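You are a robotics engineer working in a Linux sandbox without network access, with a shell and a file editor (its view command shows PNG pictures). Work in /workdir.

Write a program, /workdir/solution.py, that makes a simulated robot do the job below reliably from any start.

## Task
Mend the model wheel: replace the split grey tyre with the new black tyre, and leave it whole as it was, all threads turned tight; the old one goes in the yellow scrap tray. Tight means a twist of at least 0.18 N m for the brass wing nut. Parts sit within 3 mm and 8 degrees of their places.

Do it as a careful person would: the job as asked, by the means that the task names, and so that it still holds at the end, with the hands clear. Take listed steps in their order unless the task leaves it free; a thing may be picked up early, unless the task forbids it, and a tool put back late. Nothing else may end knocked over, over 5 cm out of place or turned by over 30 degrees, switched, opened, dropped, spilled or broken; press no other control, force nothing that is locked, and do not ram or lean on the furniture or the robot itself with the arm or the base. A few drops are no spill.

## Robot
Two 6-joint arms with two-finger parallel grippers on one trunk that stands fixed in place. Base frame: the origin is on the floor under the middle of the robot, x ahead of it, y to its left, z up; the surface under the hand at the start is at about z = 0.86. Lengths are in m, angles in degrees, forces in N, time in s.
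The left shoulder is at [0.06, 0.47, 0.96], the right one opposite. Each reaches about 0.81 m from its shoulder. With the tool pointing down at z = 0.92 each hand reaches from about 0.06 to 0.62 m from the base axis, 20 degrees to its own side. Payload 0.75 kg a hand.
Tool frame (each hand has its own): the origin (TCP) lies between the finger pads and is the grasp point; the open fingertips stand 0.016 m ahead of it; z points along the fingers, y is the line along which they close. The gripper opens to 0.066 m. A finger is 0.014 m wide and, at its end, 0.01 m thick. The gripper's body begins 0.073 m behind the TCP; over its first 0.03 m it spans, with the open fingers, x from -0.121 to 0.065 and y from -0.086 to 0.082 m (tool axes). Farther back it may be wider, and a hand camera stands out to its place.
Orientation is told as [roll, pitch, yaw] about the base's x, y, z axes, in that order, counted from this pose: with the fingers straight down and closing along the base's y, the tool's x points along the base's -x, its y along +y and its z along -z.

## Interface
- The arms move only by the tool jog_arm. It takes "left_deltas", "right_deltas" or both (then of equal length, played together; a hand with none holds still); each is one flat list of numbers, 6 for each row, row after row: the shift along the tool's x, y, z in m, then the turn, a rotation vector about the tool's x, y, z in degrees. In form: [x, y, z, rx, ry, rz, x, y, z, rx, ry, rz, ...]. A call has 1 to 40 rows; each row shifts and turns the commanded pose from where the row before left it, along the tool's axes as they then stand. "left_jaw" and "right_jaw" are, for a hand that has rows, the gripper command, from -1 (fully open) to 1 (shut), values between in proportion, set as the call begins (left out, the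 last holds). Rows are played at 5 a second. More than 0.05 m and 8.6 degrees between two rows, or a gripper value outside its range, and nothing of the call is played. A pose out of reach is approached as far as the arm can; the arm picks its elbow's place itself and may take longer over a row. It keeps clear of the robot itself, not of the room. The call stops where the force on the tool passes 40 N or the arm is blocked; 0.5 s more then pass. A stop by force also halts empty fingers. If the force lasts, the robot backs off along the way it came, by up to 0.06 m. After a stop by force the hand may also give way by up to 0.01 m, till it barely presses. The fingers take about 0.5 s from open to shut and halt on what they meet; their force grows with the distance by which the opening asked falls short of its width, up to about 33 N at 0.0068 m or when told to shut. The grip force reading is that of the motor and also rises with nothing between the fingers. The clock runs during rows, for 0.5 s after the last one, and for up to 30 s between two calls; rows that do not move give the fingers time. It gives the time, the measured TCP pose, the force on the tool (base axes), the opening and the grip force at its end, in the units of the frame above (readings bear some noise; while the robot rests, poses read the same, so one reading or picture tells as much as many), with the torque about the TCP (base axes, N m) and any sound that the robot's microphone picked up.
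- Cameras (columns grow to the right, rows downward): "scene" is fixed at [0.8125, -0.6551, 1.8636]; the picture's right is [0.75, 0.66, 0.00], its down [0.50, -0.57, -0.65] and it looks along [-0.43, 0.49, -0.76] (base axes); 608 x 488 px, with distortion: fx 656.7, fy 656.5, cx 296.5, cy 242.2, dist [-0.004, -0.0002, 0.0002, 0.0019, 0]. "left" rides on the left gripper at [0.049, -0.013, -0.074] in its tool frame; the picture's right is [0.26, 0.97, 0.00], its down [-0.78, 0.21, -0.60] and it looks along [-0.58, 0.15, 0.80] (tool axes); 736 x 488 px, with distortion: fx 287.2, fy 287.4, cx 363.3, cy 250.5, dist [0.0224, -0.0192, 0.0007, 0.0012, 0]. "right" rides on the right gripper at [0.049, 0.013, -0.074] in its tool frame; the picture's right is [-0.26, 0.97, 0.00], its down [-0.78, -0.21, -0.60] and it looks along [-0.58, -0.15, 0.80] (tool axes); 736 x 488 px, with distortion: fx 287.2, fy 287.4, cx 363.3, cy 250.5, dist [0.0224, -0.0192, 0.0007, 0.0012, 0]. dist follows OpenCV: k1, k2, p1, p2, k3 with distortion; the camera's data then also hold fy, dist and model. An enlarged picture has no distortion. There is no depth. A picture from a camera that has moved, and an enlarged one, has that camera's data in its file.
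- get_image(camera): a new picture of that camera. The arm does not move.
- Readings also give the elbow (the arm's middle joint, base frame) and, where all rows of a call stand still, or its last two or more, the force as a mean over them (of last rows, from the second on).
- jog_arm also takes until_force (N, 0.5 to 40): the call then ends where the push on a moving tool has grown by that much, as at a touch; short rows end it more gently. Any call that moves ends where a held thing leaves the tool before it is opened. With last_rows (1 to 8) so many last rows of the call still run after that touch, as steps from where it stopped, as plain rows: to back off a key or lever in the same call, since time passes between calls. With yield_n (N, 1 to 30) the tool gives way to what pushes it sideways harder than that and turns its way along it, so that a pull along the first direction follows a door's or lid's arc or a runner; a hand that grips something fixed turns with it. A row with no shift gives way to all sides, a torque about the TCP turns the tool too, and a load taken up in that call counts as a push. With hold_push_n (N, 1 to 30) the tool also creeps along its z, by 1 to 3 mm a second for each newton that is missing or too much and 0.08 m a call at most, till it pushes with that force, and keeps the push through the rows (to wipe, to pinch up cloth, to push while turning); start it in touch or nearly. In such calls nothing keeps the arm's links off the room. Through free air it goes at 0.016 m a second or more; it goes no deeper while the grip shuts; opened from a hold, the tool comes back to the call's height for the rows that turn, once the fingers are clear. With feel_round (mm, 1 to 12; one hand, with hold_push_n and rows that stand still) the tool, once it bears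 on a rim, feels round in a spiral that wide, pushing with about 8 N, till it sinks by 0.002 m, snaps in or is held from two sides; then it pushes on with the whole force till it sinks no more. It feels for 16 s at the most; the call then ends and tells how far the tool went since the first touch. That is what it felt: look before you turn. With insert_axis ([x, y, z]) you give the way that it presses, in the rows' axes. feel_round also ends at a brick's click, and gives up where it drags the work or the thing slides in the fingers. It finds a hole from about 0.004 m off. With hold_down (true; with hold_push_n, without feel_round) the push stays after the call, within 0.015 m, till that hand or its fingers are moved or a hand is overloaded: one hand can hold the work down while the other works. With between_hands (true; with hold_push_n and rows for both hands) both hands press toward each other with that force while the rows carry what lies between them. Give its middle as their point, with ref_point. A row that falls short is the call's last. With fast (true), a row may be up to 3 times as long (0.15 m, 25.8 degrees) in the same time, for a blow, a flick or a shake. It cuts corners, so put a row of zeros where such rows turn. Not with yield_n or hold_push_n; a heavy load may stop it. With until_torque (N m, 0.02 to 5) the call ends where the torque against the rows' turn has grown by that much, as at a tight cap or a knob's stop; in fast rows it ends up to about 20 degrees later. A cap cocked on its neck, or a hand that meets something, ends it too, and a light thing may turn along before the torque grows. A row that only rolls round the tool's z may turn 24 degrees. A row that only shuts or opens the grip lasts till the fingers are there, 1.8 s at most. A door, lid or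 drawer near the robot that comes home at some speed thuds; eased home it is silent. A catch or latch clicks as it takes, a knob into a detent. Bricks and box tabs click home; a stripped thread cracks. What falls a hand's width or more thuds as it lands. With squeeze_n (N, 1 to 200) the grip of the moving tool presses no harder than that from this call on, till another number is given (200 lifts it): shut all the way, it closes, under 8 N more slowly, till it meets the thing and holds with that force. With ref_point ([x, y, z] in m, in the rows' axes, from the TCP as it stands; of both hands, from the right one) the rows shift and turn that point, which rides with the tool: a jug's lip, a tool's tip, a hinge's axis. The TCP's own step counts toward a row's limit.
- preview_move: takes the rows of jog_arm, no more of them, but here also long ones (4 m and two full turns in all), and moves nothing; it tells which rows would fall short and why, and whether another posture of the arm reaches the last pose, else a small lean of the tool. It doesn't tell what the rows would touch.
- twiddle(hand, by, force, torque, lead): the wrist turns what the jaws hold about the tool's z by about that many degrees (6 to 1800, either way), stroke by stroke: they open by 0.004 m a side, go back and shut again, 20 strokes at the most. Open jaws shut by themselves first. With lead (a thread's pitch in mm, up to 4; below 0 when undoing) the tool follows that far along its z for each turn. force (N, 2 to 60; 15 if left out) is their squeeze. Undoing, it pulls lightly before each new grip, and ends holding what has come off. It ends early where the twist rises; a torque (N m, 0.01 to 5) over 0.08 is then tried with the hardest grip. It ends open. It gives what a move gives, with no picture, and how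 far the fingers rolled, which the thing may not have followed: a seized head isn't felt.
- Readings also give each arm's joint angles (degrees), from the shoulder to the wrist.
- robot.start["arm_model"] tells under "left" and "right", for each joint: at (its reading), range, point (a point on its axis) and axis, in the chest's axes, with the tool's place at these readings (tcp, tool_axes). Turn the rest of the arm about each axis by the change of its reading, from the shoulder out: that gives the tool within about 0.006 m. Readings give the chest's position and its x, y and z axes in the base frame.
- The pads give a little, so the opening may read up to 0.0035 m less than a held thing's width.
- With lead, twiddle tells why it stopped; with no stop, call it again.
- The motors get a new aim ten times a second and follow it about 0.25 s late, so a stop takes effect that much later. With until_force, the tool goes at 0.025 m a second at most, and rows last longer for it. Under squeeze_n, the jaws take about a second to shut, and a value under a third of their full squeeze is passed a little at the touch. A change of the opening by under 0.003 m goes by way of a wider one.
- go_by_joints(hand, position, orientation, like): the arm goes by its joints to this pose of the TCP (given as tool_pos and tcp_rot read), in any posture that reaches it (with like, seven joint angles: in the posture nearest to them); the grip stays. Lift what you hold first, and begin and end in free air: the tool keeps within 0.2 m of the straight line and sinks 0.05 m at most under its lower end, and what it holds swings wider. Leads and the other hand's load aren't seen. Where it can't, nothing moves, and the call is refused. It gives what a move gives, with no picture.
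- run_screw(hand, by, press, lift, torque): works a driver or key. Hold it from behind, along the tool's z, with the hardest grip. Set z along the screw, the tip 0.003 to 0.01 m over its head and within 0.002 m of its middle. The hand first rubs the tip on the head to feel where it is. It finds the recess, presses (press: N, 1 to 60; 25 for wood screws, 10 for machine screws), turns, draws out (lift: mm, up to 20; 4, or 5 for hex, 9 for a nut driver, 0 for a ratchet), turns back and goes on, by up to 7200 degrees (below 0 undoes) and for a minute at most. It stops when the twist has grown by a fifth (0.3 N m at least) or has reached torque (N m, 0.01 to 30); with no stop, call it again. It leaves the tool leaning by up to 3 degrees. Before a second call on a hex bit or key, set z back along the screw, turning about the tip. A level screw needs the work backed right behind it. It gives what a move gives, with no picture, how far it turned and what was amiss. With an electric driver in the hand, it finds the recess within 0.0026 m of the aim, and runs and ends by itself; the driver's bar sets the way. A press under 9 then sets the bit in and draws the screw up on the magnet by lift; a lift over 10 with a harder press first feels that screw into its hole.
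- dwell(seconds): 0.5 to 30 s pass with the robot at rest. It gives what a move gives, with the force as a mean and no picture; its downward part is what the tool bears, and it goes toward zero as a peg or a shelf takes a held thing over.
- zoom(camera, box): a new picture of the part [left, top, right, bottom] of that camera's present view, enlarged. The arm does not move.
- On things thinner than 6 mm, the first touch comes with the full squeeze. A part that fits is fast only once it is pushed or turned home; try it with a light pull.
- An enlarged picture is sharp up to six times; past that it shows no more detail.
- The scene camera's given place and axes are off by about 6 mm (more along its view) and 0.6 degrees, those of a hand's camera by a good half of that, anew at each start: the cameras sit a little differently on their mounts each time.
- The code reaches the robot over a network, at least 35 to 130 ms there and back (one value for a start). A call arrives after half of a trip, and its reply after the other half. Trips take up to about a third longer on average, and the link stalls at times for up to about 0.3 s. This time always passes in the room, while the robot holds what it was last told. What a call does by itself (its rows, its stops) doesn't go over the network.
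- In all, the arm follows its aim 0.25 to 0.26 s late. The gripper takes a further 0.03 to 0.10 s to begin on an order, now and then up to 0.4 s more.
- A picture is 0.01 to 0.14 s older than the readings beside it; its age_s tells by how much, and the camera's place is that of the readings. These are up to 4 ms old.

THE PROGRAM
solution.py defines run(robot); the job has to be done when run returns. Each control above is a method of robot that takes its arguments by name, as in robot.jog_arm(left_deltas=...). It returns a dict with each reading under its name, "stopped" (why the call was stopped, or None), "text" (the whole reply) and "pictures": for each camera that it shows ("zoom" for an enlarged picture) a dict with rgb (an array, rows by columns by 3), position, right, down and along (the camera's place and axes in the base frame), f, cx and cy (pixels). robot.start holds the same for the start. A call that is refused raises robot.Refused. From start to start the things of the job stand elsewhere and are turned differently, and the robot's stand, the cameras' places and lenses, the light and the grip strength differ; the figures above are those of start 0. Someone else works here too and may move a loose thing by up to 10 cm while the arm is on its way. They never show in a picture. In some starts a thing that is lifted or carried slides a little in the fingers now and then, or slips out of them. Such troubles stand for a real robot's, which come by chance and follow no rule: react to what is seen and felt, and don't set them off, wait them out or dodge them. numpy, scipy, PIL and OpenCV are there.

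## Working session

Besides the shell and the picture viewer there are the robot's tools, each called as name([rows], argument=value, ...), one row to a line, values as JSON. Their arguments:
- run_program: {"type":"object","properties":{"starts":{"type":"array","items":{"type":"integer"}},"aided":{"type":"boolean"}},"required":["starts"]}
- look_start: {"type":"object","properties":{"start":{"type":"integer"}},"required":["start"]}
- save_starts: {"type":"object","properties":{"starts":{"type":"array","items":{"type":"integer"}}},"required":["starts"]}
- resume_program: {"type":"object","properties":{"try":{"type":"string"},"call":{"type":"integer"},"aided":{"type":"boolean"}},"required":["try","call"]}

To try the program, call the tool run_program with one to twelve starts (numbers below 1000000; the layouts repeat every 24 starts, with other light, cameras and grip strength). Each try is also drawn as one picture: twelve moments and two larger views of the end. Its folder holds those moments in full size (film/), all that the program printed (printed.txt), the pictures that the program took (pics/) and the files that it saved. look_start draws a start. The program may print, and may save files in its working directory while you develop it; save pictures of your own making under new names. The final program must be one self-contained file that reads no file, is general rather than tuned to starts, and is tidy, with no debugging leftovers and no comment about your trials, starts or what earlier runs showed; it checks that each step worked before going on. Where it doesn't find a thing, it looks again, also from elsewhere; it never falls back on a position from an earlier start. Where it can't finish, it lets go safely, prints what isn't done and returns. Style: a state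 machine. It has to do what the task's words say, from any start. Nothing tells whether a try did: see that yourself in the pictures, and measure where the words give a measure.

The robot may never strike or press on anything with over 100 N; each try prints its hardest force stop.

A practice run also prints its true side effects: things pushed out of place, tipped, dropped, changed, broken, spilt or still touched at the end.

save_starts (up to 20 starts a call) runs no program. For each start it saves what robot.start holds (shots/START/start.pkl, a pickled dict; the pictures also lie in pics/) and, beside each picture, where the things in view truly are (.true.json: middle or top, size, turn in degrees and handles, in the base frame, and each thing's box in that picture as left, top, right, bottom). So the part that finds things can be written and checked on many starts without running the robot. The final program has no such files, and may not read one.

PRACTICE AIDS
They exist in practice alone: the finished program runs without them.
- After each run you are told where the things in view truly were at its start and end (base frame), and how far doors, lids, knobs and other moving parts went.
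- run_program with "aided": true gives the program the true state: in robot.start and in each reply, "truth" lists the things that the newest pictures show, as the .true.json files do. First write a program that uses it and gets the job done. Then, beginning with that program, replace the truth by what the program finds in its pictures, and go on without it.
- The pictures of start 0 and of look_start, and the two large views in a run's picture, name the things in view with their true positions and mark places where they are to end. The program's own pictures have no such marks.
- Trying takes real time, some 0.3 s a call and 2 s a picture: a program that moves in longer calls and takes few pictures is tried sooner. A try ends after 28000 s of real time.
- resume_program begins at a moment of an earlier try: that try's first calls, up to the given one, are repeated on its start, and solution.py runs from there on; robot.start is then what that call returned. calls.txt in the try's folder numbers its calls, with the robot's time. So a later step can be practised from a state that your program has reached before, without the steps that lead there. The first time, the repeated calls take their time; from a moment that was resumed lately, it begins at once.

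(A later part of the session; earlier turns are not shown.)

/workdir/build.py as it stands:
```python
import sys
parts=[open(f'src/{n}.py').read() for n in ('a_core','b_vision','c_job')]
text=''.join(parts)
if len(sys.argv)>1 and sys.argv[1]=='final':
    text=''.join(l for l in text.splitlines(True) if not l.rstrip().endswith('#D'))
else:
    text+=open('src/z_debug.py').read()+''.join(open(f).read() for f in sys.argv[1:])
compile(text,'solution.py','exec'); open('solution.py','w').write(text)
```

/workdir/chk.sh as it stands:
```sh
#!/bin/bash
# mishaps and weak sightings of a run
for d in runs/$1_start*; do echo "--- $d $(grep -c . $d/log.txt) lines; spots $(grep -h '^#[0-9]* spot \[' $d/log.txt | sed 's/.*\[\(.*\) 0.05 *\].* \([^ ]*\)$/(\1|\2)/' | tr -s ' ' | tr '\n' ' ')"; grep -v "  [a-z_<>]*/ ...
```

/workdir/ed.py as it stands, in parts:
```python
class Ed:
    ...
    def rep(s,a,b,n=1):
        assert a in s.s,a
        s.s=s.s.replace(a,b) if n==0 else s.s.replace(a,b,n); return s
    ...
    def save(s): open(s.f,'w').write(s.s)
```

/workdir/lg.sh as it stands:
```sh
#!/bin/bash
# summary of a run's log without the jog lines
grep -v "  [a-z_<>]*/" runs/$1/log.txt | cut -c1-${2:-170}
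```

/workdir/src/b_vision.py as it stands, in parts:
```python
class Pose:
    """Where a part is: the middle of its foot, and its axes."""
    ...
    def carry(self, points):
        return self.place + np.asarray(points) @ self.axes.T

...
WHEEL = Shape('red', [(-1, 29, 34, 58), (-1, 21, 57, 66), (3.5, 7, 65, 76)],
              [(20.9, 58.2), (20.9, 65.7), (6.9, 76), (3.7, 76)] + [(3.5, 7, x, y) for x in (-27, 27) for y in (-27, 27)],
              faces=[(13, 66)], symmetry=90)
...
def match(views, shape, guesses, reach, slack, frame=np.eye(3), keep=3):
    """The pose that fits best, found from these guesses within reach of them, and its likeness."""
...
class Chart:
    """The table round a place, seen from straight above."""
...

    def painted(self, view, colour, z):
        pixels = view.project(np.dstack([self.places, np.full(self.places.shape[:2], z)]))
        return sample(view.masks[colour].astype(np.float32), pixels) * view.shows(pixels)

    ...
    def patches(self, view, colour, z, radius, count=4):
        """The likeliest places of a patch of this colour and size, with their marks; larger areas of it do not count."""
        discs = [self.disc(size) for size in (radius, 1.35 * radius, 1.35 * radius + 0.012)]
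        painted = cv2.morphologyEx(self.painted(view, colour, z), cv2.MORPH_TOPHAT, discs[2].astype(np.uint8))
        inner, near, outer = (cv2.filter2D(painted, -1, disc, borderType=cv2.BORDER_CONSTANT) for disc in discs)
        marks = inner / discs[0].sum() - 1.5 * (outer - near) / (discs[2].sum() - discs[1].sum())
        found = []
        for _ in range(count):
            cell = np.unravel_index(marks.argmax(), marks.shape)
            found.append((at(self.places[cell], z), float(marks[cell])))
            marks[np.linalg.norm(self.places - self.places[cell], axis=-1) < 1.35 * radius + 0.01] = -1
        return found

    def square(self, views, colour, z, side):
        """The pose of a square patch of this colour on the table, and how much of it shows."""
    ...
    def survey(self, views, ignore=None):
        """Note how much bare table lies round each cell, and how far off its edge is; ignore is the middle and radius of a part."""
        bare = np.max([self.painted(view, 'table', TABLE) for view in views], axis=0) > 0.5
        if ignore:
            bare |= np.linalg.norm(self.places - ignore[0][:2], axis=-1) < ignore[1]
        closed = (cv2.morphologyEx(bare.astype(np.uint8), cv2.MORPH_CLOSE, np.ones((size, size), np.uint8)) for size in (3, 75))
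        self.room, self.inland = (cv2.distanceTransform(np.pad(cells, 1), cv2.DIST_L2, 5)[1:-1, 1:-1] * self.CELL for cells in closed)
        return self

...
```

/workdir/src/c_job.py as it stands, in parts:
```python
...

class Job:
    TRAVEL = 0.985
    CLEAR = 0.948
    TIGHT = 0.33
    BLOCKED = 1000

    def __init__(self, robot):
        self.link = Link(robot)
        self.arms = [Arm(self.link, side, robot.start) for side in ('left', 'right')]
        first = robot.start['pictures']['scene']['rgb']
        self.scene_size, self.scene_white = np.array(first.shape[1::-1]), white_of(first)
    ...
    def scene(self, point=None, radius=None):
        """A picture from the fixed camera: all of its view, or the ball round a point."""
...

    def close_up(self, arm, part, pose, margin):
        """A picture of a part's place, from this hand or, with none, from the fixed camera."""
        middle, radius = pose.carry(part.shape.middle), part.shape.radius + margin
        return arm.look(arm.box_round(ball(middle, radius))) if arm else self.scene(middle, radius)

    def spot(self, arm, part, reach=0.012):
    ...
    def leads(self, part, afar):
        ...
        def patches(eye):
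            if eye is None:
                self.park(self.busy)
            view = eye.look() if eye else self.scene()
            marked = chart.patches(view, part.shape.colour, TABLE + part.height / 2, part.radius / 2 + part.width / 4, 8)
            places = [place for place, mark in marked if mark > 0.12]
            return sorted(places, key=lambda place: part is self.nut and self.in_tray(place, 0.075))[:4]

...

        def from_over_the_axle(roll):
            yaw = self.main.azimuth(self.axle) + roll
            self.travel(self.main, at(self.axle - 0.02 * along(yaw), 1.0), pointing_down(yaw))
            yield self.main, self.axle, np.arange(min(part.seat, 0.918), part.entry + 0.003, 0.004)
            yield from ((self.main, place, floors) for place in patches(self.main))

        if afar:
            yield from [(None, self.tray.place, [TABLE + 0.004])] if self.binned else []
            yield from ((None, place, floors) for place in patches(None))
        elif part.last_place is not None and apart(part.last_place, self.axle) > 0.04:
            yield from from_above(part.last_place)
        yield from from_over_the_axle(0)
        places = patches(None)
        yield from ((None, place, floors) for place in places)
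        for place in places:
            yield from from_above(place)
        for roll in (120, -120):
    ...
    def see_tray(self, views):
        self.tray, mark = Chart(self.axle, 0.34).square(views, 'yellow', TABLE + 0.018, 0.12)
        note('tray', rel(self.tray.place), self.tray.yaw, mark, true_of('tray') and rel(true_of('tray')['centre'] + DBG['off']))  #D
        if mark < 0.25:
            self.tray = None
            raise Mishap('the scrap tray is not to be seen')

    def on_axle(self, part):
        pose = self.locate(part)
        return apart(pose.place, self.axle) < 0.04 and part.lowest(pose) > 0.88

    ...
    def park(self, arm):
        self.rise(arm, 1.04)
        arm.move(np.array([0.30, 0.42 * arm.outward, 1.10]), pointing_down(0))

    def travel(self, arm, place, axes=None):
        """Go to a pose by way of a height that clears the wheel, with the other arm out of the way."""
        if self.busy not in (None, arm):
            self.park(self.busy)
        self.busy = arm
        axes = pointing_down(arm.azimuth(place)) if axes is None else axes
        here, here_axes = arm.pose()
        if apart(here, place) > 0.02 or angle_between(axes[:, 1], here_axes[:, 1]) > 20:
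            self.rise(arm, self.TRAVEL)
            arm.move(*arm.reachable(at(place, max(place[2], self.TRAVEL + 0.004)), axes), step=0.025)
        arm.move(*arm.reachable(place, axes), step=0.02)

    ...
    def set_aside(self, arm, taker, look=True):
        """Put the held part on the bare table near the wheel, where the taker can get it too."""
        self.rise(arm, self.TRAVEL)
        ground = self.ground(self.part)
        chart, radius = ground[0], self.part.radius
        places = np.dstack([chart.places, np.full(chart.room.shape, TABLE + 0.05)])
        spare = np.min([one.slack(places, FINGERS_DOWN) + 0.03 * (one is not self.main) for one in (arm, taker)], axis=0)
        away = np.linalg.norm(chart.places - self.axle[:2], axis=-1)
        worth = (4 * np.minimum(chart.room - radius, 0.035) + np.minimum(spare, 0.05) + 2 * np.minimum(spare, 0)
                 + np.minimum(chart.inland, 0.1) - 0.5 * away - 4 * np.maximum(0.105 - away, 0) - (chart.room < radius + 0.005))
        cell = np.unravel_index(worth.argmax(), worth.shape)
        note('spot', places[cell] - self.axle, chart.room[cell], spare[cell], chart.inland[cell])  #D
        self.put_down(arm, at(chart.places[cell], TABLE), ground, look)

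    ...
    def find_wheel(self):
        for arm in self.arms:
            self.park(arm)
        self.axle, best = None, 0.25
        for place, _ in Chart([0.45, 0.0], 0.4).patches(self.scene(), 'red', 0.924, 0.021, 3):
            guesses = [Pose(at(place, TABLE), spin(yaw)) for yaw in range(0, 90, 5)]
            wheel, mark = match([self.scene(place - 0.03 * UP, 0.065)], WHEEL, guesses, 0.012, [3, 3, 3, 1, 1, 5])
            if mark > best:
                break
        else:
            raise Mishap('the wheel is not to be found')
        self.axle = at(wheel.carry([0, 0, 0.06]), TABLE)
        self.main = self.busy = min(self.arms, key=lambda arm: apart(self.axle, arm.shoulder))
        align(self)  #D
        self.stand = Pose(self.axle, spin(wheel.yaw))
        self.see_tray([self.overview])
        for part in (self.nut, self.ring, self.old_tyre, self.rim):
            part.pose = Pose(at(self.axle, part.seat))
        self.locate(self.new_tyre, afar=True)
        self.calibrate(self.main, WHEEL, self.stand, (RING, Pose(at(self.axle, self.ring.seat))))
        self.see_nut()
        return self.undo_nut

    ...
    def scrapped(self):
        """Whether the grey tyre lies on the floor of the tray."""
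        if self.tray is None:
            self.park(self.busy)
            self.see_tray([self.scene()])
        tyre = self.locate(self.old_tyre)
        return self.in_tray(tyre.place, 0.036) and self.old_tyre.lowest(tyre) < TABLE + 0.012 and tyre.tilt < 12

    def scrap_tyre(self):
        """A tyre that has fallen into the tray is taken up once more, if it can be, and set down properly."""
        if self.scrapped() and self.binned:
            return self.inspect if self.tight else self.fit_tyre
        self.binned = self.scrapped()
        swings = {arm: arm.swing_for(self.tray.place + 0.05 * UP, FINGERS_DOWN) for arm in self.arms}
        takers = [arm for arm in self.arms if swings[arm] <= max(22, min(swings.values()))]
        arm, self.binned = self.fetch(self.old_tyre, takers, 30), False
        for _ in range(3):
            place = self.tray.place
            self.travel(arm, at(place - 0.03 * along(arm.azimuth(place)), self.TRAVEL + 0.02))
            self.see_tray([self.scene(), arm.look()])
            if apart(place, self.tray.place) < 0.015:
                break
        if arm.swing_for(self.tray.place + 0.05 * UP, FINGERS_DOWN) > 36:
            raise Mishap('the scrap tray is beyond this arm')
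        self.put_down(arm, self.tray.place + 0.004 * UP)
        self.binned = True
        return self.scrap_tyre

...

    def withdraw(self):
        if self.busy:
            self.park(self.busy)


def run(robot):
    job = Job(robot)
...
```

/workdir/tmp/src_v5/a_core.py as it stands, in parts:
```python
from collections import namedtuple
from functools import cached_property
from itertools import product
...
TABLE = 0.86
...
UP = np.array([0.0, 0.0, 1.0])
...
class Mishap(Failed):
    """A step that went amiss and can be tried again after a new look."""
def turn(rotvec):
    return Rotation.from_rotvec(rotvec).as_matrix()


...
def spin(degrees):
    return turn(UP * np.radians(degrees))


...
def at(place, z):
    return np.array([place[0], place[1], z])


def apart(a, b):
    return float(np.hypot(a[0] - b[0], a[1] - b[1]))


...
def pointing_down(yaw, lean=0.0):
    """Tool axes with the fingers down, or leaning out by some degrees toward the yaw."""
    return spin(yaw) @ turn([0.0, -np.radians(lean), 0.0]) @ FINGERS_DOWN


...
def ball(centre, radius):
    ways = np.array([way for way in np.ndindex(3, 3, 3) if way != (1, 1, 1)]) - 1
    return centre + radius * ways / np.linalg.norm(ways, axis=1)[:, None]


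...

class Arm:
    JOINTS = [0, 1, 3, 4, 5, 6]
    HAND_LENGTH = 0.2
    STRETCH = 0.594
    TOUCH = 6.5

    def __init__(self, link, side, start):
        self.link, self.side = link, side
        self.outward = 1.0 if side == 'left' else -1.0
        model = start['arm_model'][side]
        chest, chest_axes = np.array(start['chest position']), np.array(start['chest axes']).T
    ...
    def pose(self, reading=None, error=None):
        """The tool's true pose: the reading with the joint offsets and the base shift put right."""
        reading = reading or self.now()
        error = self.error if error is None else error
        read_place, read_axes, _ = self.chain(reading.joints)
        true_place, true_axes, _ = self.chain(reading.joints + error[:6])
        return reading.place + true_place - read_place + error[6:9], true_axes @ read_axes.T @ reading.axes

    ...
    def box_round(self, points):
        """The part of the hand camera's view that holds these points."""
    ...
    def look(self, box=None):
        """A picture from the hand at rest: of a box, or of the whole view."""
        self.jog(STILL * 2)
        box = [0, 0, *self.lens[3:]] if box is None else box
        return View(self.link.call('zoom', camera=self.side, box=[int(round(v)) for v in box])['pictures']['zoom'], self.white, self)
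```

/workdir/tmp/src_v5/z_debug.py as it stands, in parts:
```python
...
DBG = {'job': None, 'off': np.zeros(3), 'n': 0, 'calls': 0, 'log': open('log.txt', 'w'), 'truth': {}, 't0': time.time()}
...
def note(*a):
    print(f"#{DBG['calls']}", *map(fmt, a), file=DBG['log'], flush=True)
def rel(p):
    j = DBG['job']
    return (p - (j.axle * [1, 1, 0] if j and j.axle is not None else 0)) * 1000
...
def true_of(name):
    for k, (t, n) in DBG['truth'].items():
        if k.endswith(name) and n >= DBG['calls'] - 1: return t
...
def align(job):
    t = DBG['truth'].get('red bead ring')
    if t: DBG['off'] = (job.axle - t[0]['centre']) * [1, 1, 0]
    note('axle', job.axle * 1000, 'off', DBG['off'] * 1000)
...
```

```bash
cd /workdir && cp -r src tmp/src_v6 && cat ed.py && cat > tmp/e40.py <<'EOF'
from ed import Ed
e = Ed('c_job')
e.rep('''    def close_up(self, arm, part, pose, margin):
        """A picture of a part's place, from this hand or, with none, from the fixed camera."""
        middle, radius = pose.carry(part.shape.middle), part.shape.radius + margin
        return arm.look(arm.box_round(ball(middle, radius))) if arm else self.scene(middle, radius)
''', '''    def look_at(self, arm, point, radius):
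        """A picture of the ball round a point, from this hand or, with none, from the fixed camera."""
        return arm.look(arm.box_round(ball(point, radius))) if arm else self.scene(point, radius)

    def close_up(self, arm, part, pose, margin):
        return self.look_at(arm, pose.carry(part.shape.middle), part.shape.radius + margin)

    def outlooks(self):
        """Wide pictures of the table, each with the hand that took it: from the fixed camera, then from either hand high up."""
        self.withdraw()
        yield None, self.scene()
        for arm in self.arms:
            self.travel(arm, np.array([0.44, 0.14 * arm.outward, 1.08]), pointing_down(0))
            yield arm, arm.look()

    def sight_wheel(self):
        """The pose of the wheel's stand, found by the red ring on top."""
        for eye, view in self.outlooks():
            for place, _ in Chart([0.45, 0.0], 0.4).patches(view, 'red', 0.924, 0.021, 3):
                guesses = [Pose(at(place, TABLE), spin(yaw)) for yaw in range(0, 90, 5)]
                wheel, mark = match([self.look_at(eye, place - 0.03 * UP, 0.065)], WHEEL, guesses, 0.012, [3, 3, 3, 1, 1, 5])
                if mark > 0.25:
                    return Pose(at(wheel.carry(0.06 * UP), TABLE), spin(wheel.yaw))
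        raise Mishap('the wheel is not to be found')
''')
e.rep('''        self.tray, mark = Chart(self.axle, 0.34).square(views, 'yellow', TABLE + 0.018, 0.12)
        note('tray', rel(self.tray.place), self.tray.yaw, mark, true_of('tray') and rel(true_of('tray')['centre'] + DBG['off']))  #D
        if mark < 0.25:
            self.tray = None
            raise Mishap('the scrap tray is not to be seen')
''', '''        tray, mark = Chart(self.axle, 0.34).square(views, 'yellow', TABLE + 0.018, 0.12)
        note('tray', rel(tray.place), tray.yaw, mark, true_of('tray') and rel(true_of('tray')['centre'] + DBG['off']))  #D
        self.tray = tray if mark > 0.25 else None
        return self.tray is not None

    def find_tray(self):
        if not any(self.see_tray([view]) for _, view in self.outlooks()):
            raise Mishap('the scrap tray is not to be found')
''')
e.rep('''        self.axle, best = None, 0.25
        for place, _ in Chart([0.45, 0.0], 0.4).patches(self.scene(), 'red', 0.924, 0.021, 3):
            guesses = [Pose(at(place, TABLE), spin(yaw)) for yaw in range(0, 90, 5)]
            wheel, mark = match([self.scene(place - 0.03 * UP, 0.065)], WHEEL, guesses, 0.012, [3, 3, 3, 1, 1, 5])
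            if mark > best:
                break
        else:
            raise Mishap('the wheel is not to be found')
        self.axle = at(wheel.carry([0, 0, 0.06]), TABLE)
        self.main = self.busy = min(self.arms, key=lambda arm: apart(self.axle, arm.shoulder))
        align(self)  #D
        self.stand = Pose(self.axle, spin(wheel.yaw))
        self.see_tray([self.overview])
''', '''        self.stand = self.sight_wheel()
        self.axle = self.stand.place
        self.main = min(self.arms, key=lambda arm: apart(self.axle, arm.shoulder))
        align(self)  #D
        self.find_tray()
''')
e.rep('''            if eye is None:
                self.park(self.busy)
''', '''            if eye is None:
                self.withdraw()
''')
e.rep('''        if self.tray is None:
            self.park(self.busy)
            self.see_tray([self.scene()])
''', '''        if self.tray is None:
            self.find_tray()
''')
e.rep('''            self.see_tray([self.scene(), arm.look()])
''', '''            if not self.see_tray([self.scene(), arm.look()]):
                raise Mishap('the scrap tray is not to be seen')
''')
e.rep('''        self.park(self.busy)
        self.see_tray([self.scene()])
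        self.old_tyre.pose = None
''', '''        self.find_tray()
        self.old_tyre.pose = None
''')
e.rep('''
    def withdraw(self):
        if self.busy:
            self.park(self.busy)
''', '')
e.rep('''    def travel(self, arm, place, axes=None):
''', '''    def withdraw(self):
        if self.busy:
            self.park(self.busy)

    def travel(self, arm, place, axes=None):
''')
e.rep('''        if self.busy not in (None, arm):
            self.park(self.busy)
''', '''        if self.busy is not arm:
            self.withdraw()
''')
e.rep('''            yield from [(None, self.tray.place, [TABLE + 0.004])] if self.binned else []
''', '''            if self.binned:
                yield None, self.tray.place, [TABLE + 0.004]
''')
e.rep('''class Job:
    TRAVEL''', '''class Job:
    """What is known of the work, and the states of the job. Each state returns the next one, the last returns None."""
    TRAVEL''')
e.save()
e = Ed('a_core')
e.rep('''from collections import namedtuple
''', '''"""Change the tyre of the model wheel.

The job is a state machine (Job, run):

    find_wheel -> undo_nut -> remove_nut -> remove_ring -> scrap_tyre -> fit_tyre
               -> fit_ring -> start_nut -> drive_nut -> tighten_nut -> inspect

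Parts are found by fitting their outlines to pictures. The arms' readings are put right by a
calibration over the wheel. After a mishap the hand is cleared, the part is looked for again and
the same state runs anew. Lengths are in m and angles in degrees, unless told otherwise.
"""
from collections import namedtuple
''')
e.rep('''class Arm:
    JOINTS''', '''class Arm:
    """One arm with its camera. `error` holds its joint offsets, its base shift, and its camera's shift and turn."""
    JOINTS''')
e.save()
EOF
PYTHONPATH=. python3 tmp/e40.py && grep -n "self.busy" src/c_job.py
```

```text
class Ed:
    def __init__(s,f): s.f='/workdir/src/'+f+'.py'; s.s=open(s.f).read()
    def rep(s,a,b,n=1):
        assert a in s.s,a
        s.s=s.s.replace(a,b) if n==0 else s.s.replace(a,b,n); return s
    def between(s,a,b,new):
        i=s.s.index(a); j=s.s.index(b,i+1) if b else len(s.s); s.s=s.s[:i]+new+s.s[j:]; return s
    def save(s): open(s.f,'w').write(s.s)
120:        self.main = self.busy = self.axle = self.stand = self.tray = self.overview = None
291:        chart = Chart(self.axle, 0.34).survey([self.scene(), self.busy.look()], ignore)
316:        if self.busy:
317:            self.park(self.busy)
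321:        if self.busy is not arm:
323:        self.busy = arm
779:        arm, part = self.busy, self.part
```

```bash
cd /workdir && cat > src/x_blind.py <<'EOF'


_outlooks = Job.outlooks
def _blind(self):
    DBG['looks'] = DBG.get('looks', 0) + 1
    for eye, view in _outlooks(self):
        note('outlook', eye and eye.side)
        if eye or DBG['looks'] > 2:
            yield eye, view
Job.outlooks = _blind
EOF
python3 build.py src/x_blind.py
```

```text
(no output)
```

run_program(starts=[2,9,16], aided=true)

```text
start 2: the program ran to its end; ended at 878 s after 755 calls; force stops 0; side effects: none; picture: runs/040_start2/film.png
truly, at the start (base frame, m): new black tyre middle [0.452, -0.194, 0.872], turned -25.0 degrees; red bead ring middle [0.4, 0.03, 0.922], turned -90.0 degrees; brass wing nut middle [0.4, 0.03, 0.935], turned -90.0 degrees; split grey tyre middle [0.4, 0.03, 0.906], turned -90.0 degrees; yellow scrap tray top [0.376, 0.167, 0.864], turned -70.0 degrees; yellow scrap tray middle [0.376, 0.167, 0.872], turned -70.0 degrees; failed grey print with shifted layers middle [0.556, -0.069, 0.867], turned 164.0 degrees; right catch of the spare battery middle [0.596, 0.05, 0.919], slid to -0.0 (shut 0.0, open 0.003); spare drill battery middle [0.63, 0.05, 0.918], turned 0.0 degrees; battery charger middle [0.63, 0.03, 0.884], turned 0.0 degrees; battery charger plug middle [0.65, 0.248, 0.96], turned 0.0 degrees; battery charger cord middle [0.625, 0.19, 0.874]; left catch of the spare battery middle [0.664, 0.05, 0.919], slid to -0.0 (shut 0.0, open 0.003)
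truly, at the end (base frame, m): new black tyre middle [0.4, 0.03, 0.906], turned -90.0 degrees; red bead ring middle [0.4, 0.03, 0.922], turned -15.0 degrees; brass wing nut middle [0.4, 0.03, 0.934], turned 42.0 degrees; split grey tyre middle [0.387, 0.167, 0.876], turned -36.0 degrees; yellow scrap tray top [0.376, 0.167, 0.864], turned -70.0 degrees; yellow scrap tray middle [0.376, 0.167, 0.872], turned -70.0 degrees; white USB test lamp middle [0.597, -0.419, 0.864], turned 105.0 degrees; battery charger plug middle [0.65, 0.248, 0.96], turned 0.0 degrees; battery charger cord middle [0.625, 0.19, 0.874]
truly, parts that move: right catch of the spare battery slides from 0 (shut) to 3 (open) mm: -0 at the start, -0 to -0 on the way, -0 at the end; left catch of the spare battery slides from 0 (shut) to 3 (open) mm: -0 at the start, -0 to -0 on the way, -0 at the end
Done: the new tyre is on, the wing nut is tight and the old tyre is in the tray.

start 9: the program ran to its end; ended at 970 s after 883 calls; force stops 0; side effects: none; picture: runs/040_start9/film.png
truly, at the start (base frame, m): new black tyre middle [0.459, -0.179, 0.872], turned -6.0 degrees; red bead ring middle [0.4, 0.03, 0.922], turned -90.0 degrees; brass wing nut middle [0.4, 0.03, 0.935], turned -90.0 degrees; split grey tyre middle [0.4, 0.03, 0.906], turned -90.0 degrees; yellow scrap tray top [0.398, 0.171, 0.864], turned -76.0 degrees; yellow scrap tray middle [0.398, 0.171, 0.872], turned -76.0 degrees; failed grey print with shifted layers middle [0.556, -0.069, 0.867], turned 164.0 degrees; right catch of the spare battery middle [0.596, 0.05, 0.919], slid to -0.0 (shut 0.0, open 0.003); spare drill battery middle [0.63, 0.05, 0.918], turned 0.0 degrees; battery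 charger plug middle [0.65, 0.248, 0.96], turned 0.0 degrees; battery charger cord middle [0.625, 0.19, 0.874]; battery charger middle [0.63, 0.03, 0.884], turned 0.0 degrees
truly, at the end (base frame, m): new black tyre middle [0.4, 0.03, 0.906], turned 4.0 degrees; red bead ring middle [0.4, 0.031, 0.922], turned 14.0 degrees; brass wing nut middle [0.4, 0.03, 0.934], turned -136.0 degrees; split grey tyre middle [0.393, 0.181, 0.876], turned -54.0 degrees; yellow scrap tray top [0.399, 0.171, 0.864], turned -76.0 degrees; yellow scrap tray middle [0.399, 0.171, 0.872], turned -76.0 degrees; white USB test lamp middle [0.597, -0.419, 0.864], turned 105.0 degrees; battery charger plug middle [0.65, 0.248, 0.96], turned 0.0 degrees
truly, parts that move: right catch of the spare battery slides from 0 (shut) to 3 (open) mm: -0 at the start, -0 to -0 on the way, -0 at the end
Done: the new tyre is on, the wing nut is tight and the old tyre is in the tray.

start 16: the program ran to its end; ended at 898 s after 795 calls; force stops 0; side effects: none; picture: runs/040_start16/film.png
truly, at the start (base frame, m): new black tyre middle [0.485, -0.014, 0.872], turned -83.0 degrees; red bead ring middle [0.4, 0.03, 0.922], turned -90.0 degrees; brass wing nut middle [0.4, 0.03, 0.935], turned -90.0 degrees; split grey tyre middle [0.4, 0.03, 0.906], turned -90.0 degrees; yellow scrap tray top [0.387, 0.191, 0.864], turned -66.0 degrees; yellow scrap tray middle [0.387, 0.191, 0.872], turned -66.0 degrees; failed grey print with shifted layers middle [0.556, -0.069, 0.867], turned 164.0 degrees; right catch of the spare battery middle [0.596, 0.05, 0.919], slid to -0.0 (shut 0.0, open 0.003); spare drill battery middle [0.63, 0.05, 0.918], turned 0.0 degrees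; battery charger middle [0.63, 0.03, 0.884], turned 0.0 degrees; battery charger plug middle [0.65, 0.248, 0.96], turned 0.0 degrees; battery charger cord middle [0.625, 0.19, 0.874]; left catch of the spare battery middle [0.664, 0.05, 0.919], slid to -0.0 (shut 0.0, open 0.003)
truly, at the end (base frame, m): new black tyre middle [0.4, 0.031, 0.906], turned -80.0 degrees; red bead ring middle [0.4, 0.031, 0.922], turned -82.0 degrees; brass wing nut middle [0.4, 0.03, 0.934], turned 48.0 degrees; split grey tyre middle [0.383, 0.197, 0.876], turned -50.0 degrees; yellow scrap tray top [0.387, 0.191, 0.864], turned -66.0 degrees; yellow scrap tray middle [0.387, 0.191, 0.872], turned -66.0 degrees; white USB test lamp middle [0.597, -0.419, 0.864], turned 105.0 degrees; battery charger plug middle [0.65, 0.248, 0.96], turned 0.0 degrees
truly, parts that move: right catch of the spare battery slides from 0 (shut) to 3 (open) mm: -0 at the start, -0 to -0 on the way, -0 at the end; left catch of the spare battery slides from 0 (shut) to 3 (open) mm: -0 at the start, -0 to -0 on the way, -0 at the end
Mishap: the bead ring is not as it should be
Done: the new tyre is on, the wing nut is tight and the old tyre is in the tray.
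```

```bash
cd /workdir; for s in 2 9 16; do echo "--- $s"; ./lg.sh 040_start$s 170 | head -22; done; ./lg.sh 040_start16 150 | grep -B8 -A14 MISHAP
```

```text
--- 2
#0 == find_wheel call 0 t=0 real=0
#3 outlook None
#7 outlook left
#9 SEE1 sight_wheel wheel [386.1  36.  860.9] tilt 1.5 yaw 7 m=0.37 
#9 axle [386.3  36.6 860. ] off [-13.7   6.6  -0. ]
#11 outlook None
#15 outlook left
#15 tray [-21.7 148.5 860. ] 15.0 0.6779 [-24. 137. 872.]
#18 SEE2 search black tyre [  67.5 -229.5  862.7] tilt 0.3 yaw 2 m=0.65 | true [  52.  -224.   860.1] tilt 0 yaw -25.0
#24 SEE3 calibrate red bead ring [ 11.4   7.4 926.9] tilt 7.2 yaw 0 m=0.59 | true [  0.    0.  918.1] tilt 0 yaw -90.0
#28 SEE4 calibrate red bead ring [  8.2  -7.6 918.4] tilt 1.5 yaw 0 m=0.58 | true [  0.    0.  918.1] tilt 0 yaw -90.0
#32 SEE5 calibrate red bead ring [  0.9   1.  918.4] tilt 0.7 yaw -0 m=0.55 | true [  0.    0.  918.1] tilt 0 yaw -90.0
#36 SEE6 calibrate red bead ring [ -0.4   0.2 917.4] tilt 1.0 yaw 0 m=0.54 | true [  0.    0.  918.1] tilt 0 yaw -90.0
#36 cal [ 1.4  0.5 -0.9 -3.3 -4.   2.8] [-29.5   8.7  -2.2  -3.    3.9   8.1] [-0.016  0.201 -0.305] 0.5513
#36 SEE7 find_wheel wheel [  0.   0. 860.] tilt 0.0 yaw 7 m=0.53 
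#36 SEE8 find_wheel wheel [  0.   0. 860.] tilt 0.0 yaw 7 m=0.57 
#36 SEE9 find_wheel wheel [  0.   0. 860.] tilt 0.0 yaw 7 m=0.54 
#36 SEE10 find_wheel wheel [  0.   0. 860.] tilt 0.0 yaw 7 m=0.56 
#38 SEE11 see_nut brass wing nut [ -0.2   0.3 925.2] tilt 0.4 yaw 91 m=0.67 | true [  0.    0.  926.6] tilt 0 yaw -90.0
#38 == undo_nut call 38 t=52 real=72
#59 SEE12 see_nut brass wing nut [  0.3   0.6 925.3] tilt 1.9 yaw 71 m=0.69 | true [  0.    0.  926.6] tilt 0 yaw 72.0
#65 SEE13 see_nut brass wing nut [ -0.   -0.  926.2] tilt 1.7 yaw 61 m=0.72 | true [  0.    0.  926.6] tilt 0 yaw -119.0
--- 9
#0 == find_wheel call 0 t=0 real=0
#3 outlook None
#7 outlook left
#9 SEE1 sight_wheel wheel [404.3  25.4 853.6] tilt 1.8 yaw 14 m=0.51 
#9 axle [403.6  25.5 860. ] off [ 3.6 -4.5 -0. ]
#11 outlook None
#15 outlook left
#15 tray [  1. 143. 860.] 15.0 0.9798 [ -2. 141. 872.]
#18 SEE2 search black tyre [  58.4 -201.7  865.1] tilt 0.9 yaw 1 m=0.64 | true [  59.  -209.   860.1] tilt 0 yaw -6.0
#24 SEE3 calibrate red bead ring [ -5.5   2.6 915.1] tilt 1.7 yaw 0 m=0.53 | true [  0.    0.  918.1] tilt 0 yaw -90.0
#28 SEE4 calibrate red bead ring [ -0.1  -8.8 917.6] tilt 3.4 yaw -0 m=0.58 | true [  0.    0.  918.1] tilt 0 yaw -90.0
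#32 SEE5 calibrate red bead ring [  0.7  -0.4 918.1] tilt 0.7 yaw -0 m=0.53 | true [  0.    0.  918.1] tilt 0 yaw -90.0
#36 SEE6 calibrate red bead ring [ -0.3   0.4 918.2] tilt 2.7 yaw -0 m=0.56 | true [  0.    0.  918.1] tilt 0 yaw -90.0
#36 cal [-1.3  0.7 -1.6  3.6  3.3  0.6] [ 8.2 -2.2 -0.2 -7.3 -0.2 -0.8] [-0.208 -0.007 -0.248] 0.5651
#36 SEE7 find_wheel wheel [  0.   0. 860.] tilt 0.0 yaw 14 m=0.57 
#36 SEE8 find_wheel wheel [  0.   0. 860.] tilt 0.0 yaw 14 m=0.56 
#36 SEE9 find_wheel wheel [  0.   0. 860.] tilt 0.0 yaw 14 m=0.55 
#36 SEE10 find_wheel wheel [  0.   0. 860.] tilt 0.0 yaw 14 m=0.58 
#38 SEE11 see_nut brass wing nut [ -0.3  -0.1 925.2] tilt 1.2 yaw 90 m=0.63 | true [  0.    0.  926.6] tilt 0 yaw -90.0
#38 == undo_nut call 38 t=51 real=68
#76 SEE12 see_nut brass wing nut [  0.5   0.  926.1] tilt 2.0 yaw 73 m=0.69 | true [  0.    0.  926.6] tilt 0 yaw 72.0
#84 SEE13 see_nut brass wing nut [  0.3   0.  926.6] tilt 1.2 yaw 61 m=0.67 | true [  0.    0.  926.6] tilt 0 yaw -120.0
--- 16
#0 == find_wheel call 0 t=0 real=0
#3 outlook None
#7 outlook left
#9 SEE1 sight_wheel wheel [410.1  31.3 849.5] tilt 1.8 yaw 2 m=0.74 
#9 axle [409.7  30.8 860. ] off [ 9.7  0.8 -0. ]
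#11 outlook None
#15 outlook left
#15 tray [-17.4 162.  860. ] 25.0 0.9186 [-13. 161. 872.]
#18 SEE2 search black tyre [ 73.2 -40.6 855.7] tilt 0.4 yaw -1 m=0.54 | true [ 85.  -44.  860.1] tilt 0 yaw -83.0
#24 SEE3 calibrate red bead ring [ -6.7  -3.5 912.2] tilt 0.3 yaw -0 m=0.49 | true [  0.    0.  918.1] tilt 0 yaw -90.0
#28 SEE4 calibrate red bead ring [ -0.4   2.8 916.9] tilt 1.6 yaw 0 m=0.49 | true [  0.    0.  918.1] tilt 0 yaw -90.0
#32 SEE5 calibrate red bead ring [  0.4   0.1 918.1] tilt 1.3 yaw -0 m=0.52 | true [  0.    0.  918.1] tilt 0 yaw -90.0
#36 SEE6 calibrate red bead ring [ -0.2   0.2 918. ] tilt 3.0 yaw -0 m=0.57 | true [  0.    0.  918.1] tilt 0 yaw -90.0
#36 cal [-1.6 -0.1  0.4  1.8  0.1 -1.6] [ 3.  -4.3  1.8  1.5 -0.4 -5.4] [ 0.037 -0.037 -0.309] 0.6874
#36 SEE7 find_wheel wheel [  0.   0. 860.] tilt 0.0 yaw 2 m=0.67 
#36 SEE8 find_wheel wheel [  0.   0. 860.] tilt 0.0 yaw 2 m=0.65 
#36 SEE9 find_wheel wheel [  0.   0. 860.] tilt 0.0 yaw 2 m=0.72 
#36 SEE10 find_wheel wheel [  0.   0. 860.] tilt 0.0 yaw 2 m=0.71 
#38 SEE11 see_nut brass wing nut [ -0.3  -0.  925.6] tilt 0.4 yaw 92 m=0.61 | true [  0.    0.  926.6] tilt 0 yaw -90.0
#38 == undo_nut call 38 t=52 real=70
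#63 SEE12 see_nut brass wing nut [ -0.    0.4 925.9] tilt 1.3 yaw 76 m=0.67 | true [  0.    0.  926.6] tilt 0 yaw 75.0
#69 SEE13 see_nut brass wing nut [  0.2   0.3 926.6] tilt 1.4 yaw 63 m=0.66 | true [  0.    0.  926.6] tilt 0 yaw -118.0
#407 held black tyre [ 3.9 -0.1 24.4] [-17.5   0.1] 117.8
#445 came to 0.8946
#450 SEE41 spot black tyre [  0.4   0.1 893.9] tilt 0.5 yaw 9 m=0.45 | true [  1.    0.  894.1] tilt 0 yaw -74.0
#450 == fit_tyre call 450 t=488 real=633
#450 == fit_ring call 450 t=488 real=633
#453 grasp bead ring left square_grasps roll 13.2 lean [-29.5  -7. ] cost 30.9
#459 SEE42 spot red bead ring [ 71.2  76.5 877.7] tilt 51.0 yaw -113 m=0.26 | true [ 71.   77.  877.1] tilt 0 yaw -51.0
#459 SEE43 search red bead ring [ 80.4  74.7 866.5] tilt 17.7 yaw 15 m=0.26 | true [ 71.   77.  877.1] tilt 0 yaw -51.0
#459 MISHAP the bead ring is not as it should be
#463 == fit_ring call 463 t=502 real=650
#466 SEE44 search red bead ring [ 71.7  78.7 875. ] tilt 12.1 yaw -120 m=0.60 | true [ 71.   77.  877.1] tilt 0 yaw -51.0
#469 grasp bead ring left square_grasps roll 2.4 lean [-11.9  -0.5] cost 2.6
#473 SEE45 spot red bead ring [ 69.5  78.2 876.7] tilt 1.1 yaw -121 m=0.77 | true [ 71.   77.  877.1] tilt 0 yaw -51.0
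#473 grasp bead ring left square_grasps roll -4.3 lean [-0. -0.] cost 6.2
#476 SEE46 spot red bead ring [ 69.5  78.5 876.7] tilt 0.5 yaw -121 m=0.76 | true [ 71.   77.  877.1] tilt 0 yaw -51.0
#476 grasp bead ring left square_grasps roll -4.3 lean [-0. -0.] cost 0.7309
#495 SEE47 in_hand red bead ring [ 68.   79.  904.4] tilt 1.4 yaw -121 m=0.84 | true [ 70.   78.  905.1] tilt 1 yaw -52.0
#495 held bead ring [ 0.5  0.  15.6] [-0.3 -0.7] -104.1
#500 SEE48 in_hand red bead ring [  1.8   0.  950.6] tilt 2.7 yaw -128 m=0.81 | true [  2.    0.  950.1] tilt 3 yaw -58.0
#500 held bead ring [ 0.6  0.  15.5] [-0.6 -0.8] -103.3
#531 came to 0.9196
#535 SEE49 spot red bead ring [ -0.8  -0.2 918.6] tilt 0.4 yaw -128 m=0.71 | true [ -1.    0.  918.1] tilt 0 yaw -62.0
#535 == fit_ring call 535 t=568 real=748
```

View /workdir/runs/040_start16/film.png

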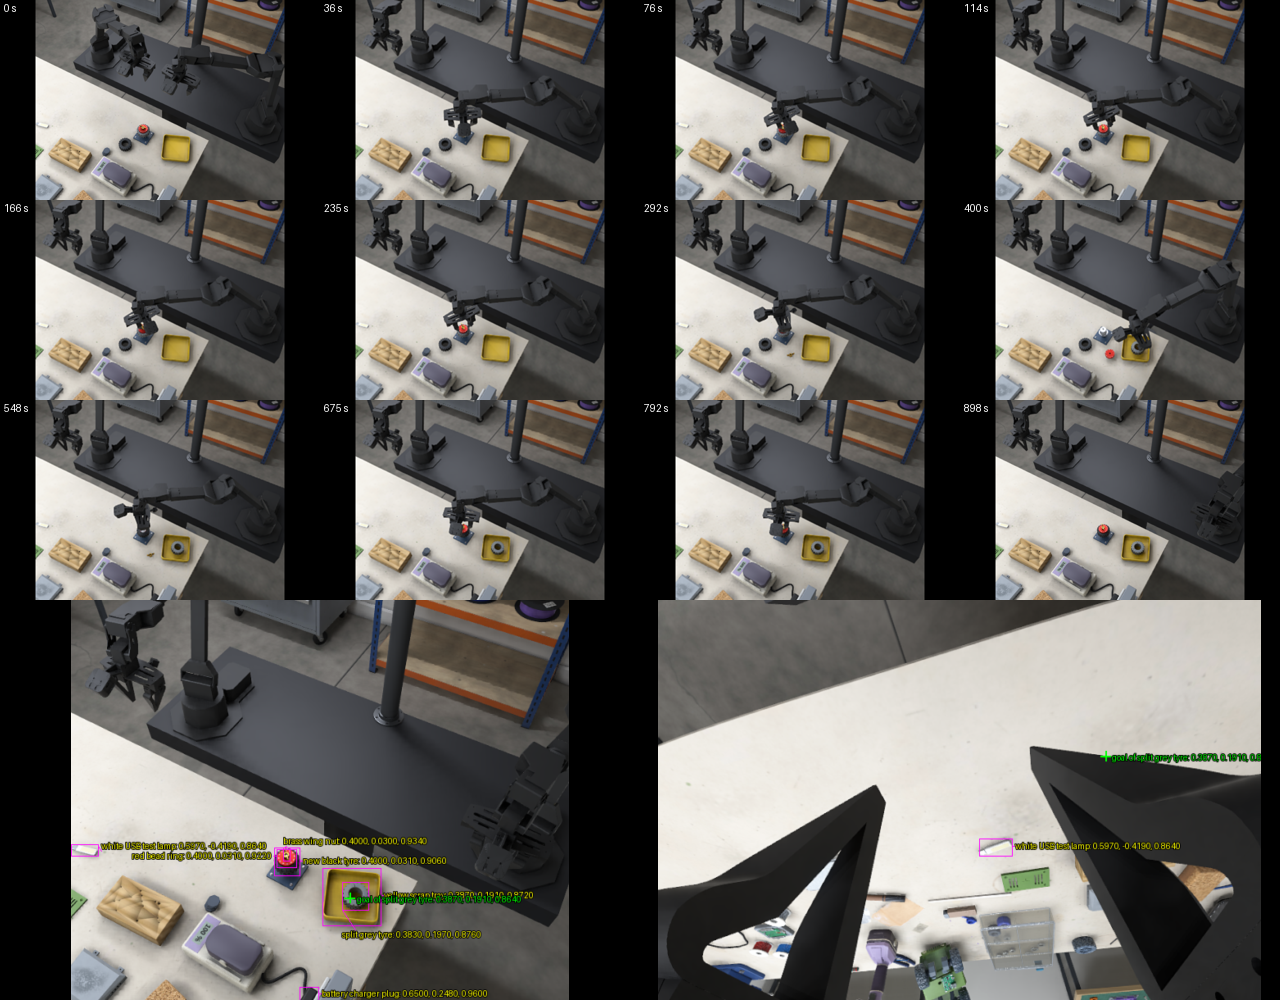

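```bash
cd /workdir && ./lg.sh 040_start16 170 | awk '/heights/{p=1} p' | head -50
```

```text
#167 heights [925.6 925.9 926.6 926.8 927.6 927.9 929.  929.7 930.  930.3 930.9 931.5 931.6 931.7 932.6] None
#176 SEE26 undo_nut red bead ring [  0.6  -0.3 918.9] tilt 2.5 yaw 0 m=0.31 | true [  1.    0.  918.1] tilt 0 yaw -54.0
#182 spot [0.068 0.08  0.05 ] 0.0523 0.0283 0.1758
#186 SEE27 in_hand brass wing nut [ 71.3  78.4 910.5] tilt 3.9 yaw 140 m=0.78 | true [ 72.   78.  911.6] tilt 5 yaw -42.0
#186 held wing nut [-1.1  0.1 14.7] [-1.3  0.1] -0.0131
#201 let go wing nut tilt 0.8155
#203 SEE28 spot brass wing nut [ 67.3  80.2 858.5] tilt 2.4 yaw 139 m=0.69 | true [ 69.   79.  859.6] tilt 0 yaw -43.0
#203 == remove_nut call 203 t=273 real=359
#203 == remove_ring call 203 t=273 real=359
#206 grasp bead ring left square_grasps roll 6.5 lean [-0. -0.] cost 3.6
#212 SEE29 spot red bead ring [  0.4  -0.1 918.7] tilt 2.3 yaw 0 m=0.67 | true [  1.    0.  918.1] tilt 0 yaw -54.0
#212 grasp bead ring left square_grasps roll 6.5 lean [-0. -0.] cost 5.8
#253 spot [0.072 0.076 0.05 ] 0.0563 0.0229 0.214
#257 SEE30 in_hand red bead ring [ 71.7  74.8 895.5] tilt 4.2 yaw 5 m=0.82 | true [ 73.   74.  896.1] tilt 5 yaw -50.0
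#257 held bead ring [ 0.8 -0.  16.8] [-1.4  1.1] 134.7
#267 let go bead ring tilt 0.8741
#269 SEE31 spot red bead ring [ 77.1  78.2 862.7] tilt 8.5 yaw 5 m=0.30 | true [ 71.   77.  877.1] tilt 0 yaw -51.0
#269 SEE32 search red bead ring [ 70.1  78.5 875.6] tilt 52.2 yaw -118 m=0.44 | true [ 71.   77.  877.1] tilt 0 yaw -51.0
#269 == remove_ring call 269 t=331 real=445
#269 == scrap_tyre call 269 t=331 real=445
#272 grasp grey tyre left square_grasps roll 6.5 lean [-0. -0.] cost 0.3237
#278 SEE33 spot grey tyre [ -0.7  -0.4 894.5] tilt 0.5 yaw 0 m=0.43 | true [  0.    0.  894.1] tilt 0 yaw -56.0
#278 grasp grey tyre left square_grasps roll 6.6 lean [-0. -0.] cost 0.8337
#324 SEE34 in_hand grey tyre [  0.3  -1.1 946.1] tilt 3.0 yaw -1 m=0.54 | true [  0.   -1.  946.1] tilt 3 yaw -56.0
#324 held grey tyre [ 0.6  0.  23. ] [-0.8 -0.4] 136.4
#330 tray [-19.7 165.7 860. ] 25.0 0.8882 [-13. 161. 872.]
#334 SEE35 in_hand grey tyre [-14.9 162.9 905.2] tilt 5.7 yaw 4 m=0.57 | true [-11.  163.  905.1] tilt 6 yaw -50.0
#334 held grey tyre [ 0.6  0.  23. ] [-0.8 -0.5] 137.1
#347 let go grey tyre tilt 0.4523
#349 SEE36 spot grey tyre [-20.4 167.6 864.1] tilt 0.4 yaw 4 m=0.55 | true [-17.  167.  864.1] tilt 0 yaw -50.0
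#349 == scrap_tyre call 349 t=401 real=530
#349 == fit_tyre call 349 t=401 real=530
#354 SEE37 spot rim [  0.1  -0.2 890.3] tilt 0.5 yaw -0 m=0.68 | true [  0.    0.  889.5] tilt 0 yaw -58.0
#357 grasp black tyre left square_grasps roll -11.4 lean [-15.5   3.1] cost 29.6
#362 SEE38 spot black tyre [ 85.5 -43.  859.5] tilt 0.3 yaw 1 m=0.58 | true [ 85.  -44.  860.1] tilt 0 yaw -83.0
#362 grasp black tyre left square_grasps roll -12.1 lean [-15.4   3.3] cost 20.1
#402 SEE39 in_hand black tyre [ 84.3 -41.3 889.5] tilt 2.1 yaw 1 m=0.62 | true [ 84.  -42.  889.1] tilt 2 yaw -83.0
#402 held black tyre [ 4.  -0.1 24.3] [-17.5   0.1] 117.7
#407 SEE40 in_hand black tyre [ -1.6  -1.4 960.6] tilt 5.6 yaw 10 m=0.60 | true [ -1.   -1.  961.1] tilt 6 yaw -74.0
#407 held black tyre [ 3.9 -0.1 24.4] [-17.5   0.1] 117.8
#445 came to 0.8946
#450 SEE41 spot black tyre [  0.4   0.1 893.9] tilt 0.5 yaw 9 m=0.45 | true [  1.    0.  894.1] tilt 0 yaw -74.0
#450 == fit_tyre call 450 t=488 real=633
#450 == fit_ring call 450 t=488 real=633
#453 grasp bead ring left square_grasps roll 13.2 lean [-29.5  -7. ] cost 30.9
#459 SEE42 spot red bead ring [ 71.2  76.5 877.7] tilt 51.0 yaw -113 m=0.26 | true [ 71.   77.  877.1] tilt 0 yaw -51.0
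#459 SEE43 search red bead ring [ 80.4  74.7 866.5] tilt 17.7 yaw 15 m=0.26 | true [ 71.   77.  877.1] tilt 0 yaw -51.0
#459 MISHAP the bead ring is not as it should be
#463 == fit_ring call 463 t=502 real=650
#466 SEE44 search red bead ring [ 71.7  78.7 875. ] tilt 12.1 yaw -120 m=0.60 | true [ 71.   77.  877.1] tilt 0 yaw -51.0
```

```bash
cd /workdir && cat > tmp/e41.py <<'EOF'
from ed import Ed
e = Ed('c_job')
e.rep('''        away = np.linalg.norm(chart.places - self.axle[:2], axis=-1)
        worth = (4 * np.minimum(chart.room - radius, 0.035) + np.minimum(spare, 0.05) + 2 * np.minimum(spare, 0)
                 + np.minimum(chart.inland, 0.1) - 0.5 * away - 4 * np.maximum(0.105 - away, 0) - (chart.room < radius + 0.005))
''', '''        others = [other for other in self.parts if other.pose and other is not self.part]
        room = np.min([chart.room] + [chart.away_from(other.pose.carry(other.shape.middle)) - other.radius for other in others], axis=0)
        away = chart.away_from(self.axle)
        worth = (4 * np.minimum(room - radius, 0.035) + np.minimum(spare, 0.05) + 2 * np.minimum(spare, 0)
                 + np.minimum(chart.inland, 0.1) - 0.5 * away - 4 * np.maximum(0.105 - away, 0) - (room < radius + 0.005))
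''')
e.rep("places[cell] - self.axle, chart.room[cell], spare", "places[cell] - self.axle, room[cell], spare")
e.save()
e = Ed('b_vision')
e.rep('''    def painted(self, view, colour, z):
''', '''    def away_from(self, place):
        return np.linalg.norm(self.places - place[:2], axis=-1)

    def painted(self, view, colour, z):
''')
e.rep("marks[np.linalg.norm(self.places - self.places[cell], axis=-1) < 1.35 * radius + 0.01] = -1", "marks[self.away_from(self.places[cell]) < 1.35 * radius + 0.01] = -1")
e.rep("bare |= np.linalg.norm(self.places - ignore[0][:2], axis=-1) < ignore[1]", "bare |= self.away_from(ignore[0]) < ignore[1]")
e.save()
EOF
PYTHONPATH=. python3 tmp/e41.py && python3 build.py && ./chk.sh 037 | grep -- '---' | cut -c1-200; ./chk.sh 038 | grep -- '---' | cut -c1-200
```

```text
--- runs/037_start25 742 lines; spots ( 0.032 -0.1 |0.0903) (-0.02 -0.138 |0.1514) 
--- runs/037_start28 832 lines; spots (-0.032 -0.1 |0.134) ( 0.032 -0.1 |0.0893) (-0.088 0.076 |0.0278) 
--- runs/037_start30 744 lines; spots (0.058 0.198|0.13) (0.086 0.084|0.0513) 
--- runs/037_start31 780 lines; spots (0.068 0.08 |0.0247) (0.102 0.138|0.0267) 
--- runs/037_start32 808 lines; spots (-0.054 -0.09 |0.1438) ( 0.038 -0.098 |0.0758) (-0.072 0.084 |0.0085) 
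--- runs/037_start34 789 lines; spots (-0.086 0.06 |0.1102) (0.09 0.054|-0.0131) 
--- runs/037_start35 869 lines; spots (-0.096 -0.042 |0.0316) (0.114 0.18 |0.05) (0.102 0.08 |0.0043) 
--- runs/037_start37 968 lines; spots (-0.068 -0.08 |0.1506) (-0.014 -0.148 |0.1589) (-0.07 0.086 |0.0197) 
--- runs/037_start38 935 lines; spots (-0.084 0.064 |0.1203) (0.078 0.07 |0.0214) (-0.068 -0.08 |-0.0065) (0.076 0.072|0.0241) 
--- runs/037_start39 758 lines; spots (0.078 0.074|0.0504) (-0.07 -0.078 |0.0387) (0.086 0.146|0.0808) 
--- runs/037_start40 798 lines; spots (-0.086 0.06 |0.1142) (0.072 0.078|0.0278) 
--- runs/037_start41 859 lines; spots (-0.032 -0.1 |0.1385) (-0.032 -0.1 |0.1385) (-0.076 0.086 |0.0164) 
--- runs/038_start42 663 lines; spots (0.1 0.036|0.2194) (-0.054 -0.09 |0.0812) 
--- runs/038_start43 883 lines; spots (-0.076 0.074 |0.064) (-0.062 0.194 |0.078) (-0.076 -0.072 |0.064) 
--- runs/038_start44 713 lines; spots (-0.078 -0.07 |0.052) (-0.024 -0.102 |0.1119) 
--- runs/038_start45 757 lines; spots (0.082 0.068|0.204) (0.122 0.122|0.218) 
--- runs/038_start46 805 lines; spots (-0.016 -0.104 |0.1148) (-0.002 -0.164 |0.1232) (-0.06 0.092 |0.072) 
--- runs/038_start47 751 lines; spots (-0.072 0.078 |0.06) (-0.054 0.216 |0.07) 
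--- runs/038_start48 676 lines; spots (-0.032 -0.1 |0.102) ( 0.066 -0.082 |0.1498) 
--- runs/038_start49 692 lines; spots (-0.04 -0.136 |0.0979) ( 0.032 -0.1 |0.144) 
--- runs/038_start50 822 lines; spots (0.09 0.174|0.166) (0.108 0.116|0.148) (-0.082 -0.036 |0.048) 
--- runs/038_start51 840 lines; spots (-0.032 -0.1 |0.1) ( 0.032 -0.1 |0.162) (-0.07 0.08 |0.062) 
--- runs/038_start52 851 lines; spots (-0.032 -0.1 |0.148) ( 0.068 -0.08 |0.1522) (-0.118 0.062 |0.062) 
--- runs/038_start53 778 lines; spots (-0.032 0.1 |0.1) (0.038 0.098|0.158) (-0.04 -0.098 |0.0955) 
```

```bash
cd /workdir && ./lg.sh 037_start41 140 | awk '/heights/{p=1} p' | head -24
```

```text
#216 heights [925.  927.3 927.9 928.1 928.6 928.9 929.8 930.1 930.6 931.1 931.6 931.5 932.3 932.6 932.7 932.3] None
#224 SEE27 undo_nut red bead ring [  0.4   0.5 919.5] tilt 2.2 yaw -0 m=0.36 
#230 spot [-0.032 -0.1    0.05 ] 0.0671 0.1385
#234 SEE28 in_hand brass wing nut [ -29.5 -100.   903.3] tilt 4.8 yaw -136 m=0.76 
#234 held wing nut [-0.3 -0.2 17.4] [-1.  -0.6] 0.2288
#246 let go wing nut tilt 0.8309
#248 SEE29 spot brass wing nut [-32.  -98.7 859.3] tilt 1.0 yaw -136 m=0.70 
#248 == remove_nut call 248 t=300 real=402
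#248 == remove_ring call 248 t=300 real=402
#251 grasp bead ring right square_grasps roll -4.4 lean [-0. -0.] cost 3.5
#257 SEE30 spot red bead ring [  0.8   0.5 919. ] tilt 0.5 yaw 0 m=0.68 
#257 grasp bead ring right square_grasps roll -4.4 lean [-0. -0.] cost 3.1
#285 spot [-0.032 -0.1    0.05 ] 0.0671 0.1385
#289 SEE31 in_hand red bead ring [ -29.2 -100.   904.4] tilt 8.2 yaw -1 m=0.81 
#289 held bead ring [ 0.7 -0.1 16.6] [ 2.  -0.7] -135.3
#297 let go bead ring tilt 2.0
#299 SEE32 spot red bead ring [-27.4 -94.5 866.8] tilt 0.5 yaw -2 m=0.35 
#299 SEE33 search red bead ring [-32.  -97.2 875.7] tilt 58.3 yaw -61 m=0.50 
#299 == remove_ring call 299 t=344 real=461
#299 == scrap_tyre call 299 t=344 real=461
#302 grasp grey tyre right square_grasps roll -4.4 lean [-0. -0.] cost 30.2
#308 SEE34 spot grey tyre [  1.1   0.1 895. ] tilt 1.1 yaw -0 m=0.48 
#308 grasp grey tyre right square_grasps roll -4.3 lean [-0. -0.] cost 1.363
#350 spot [-0.076  0.086  0.05 ] 0.0636 0.0164
```

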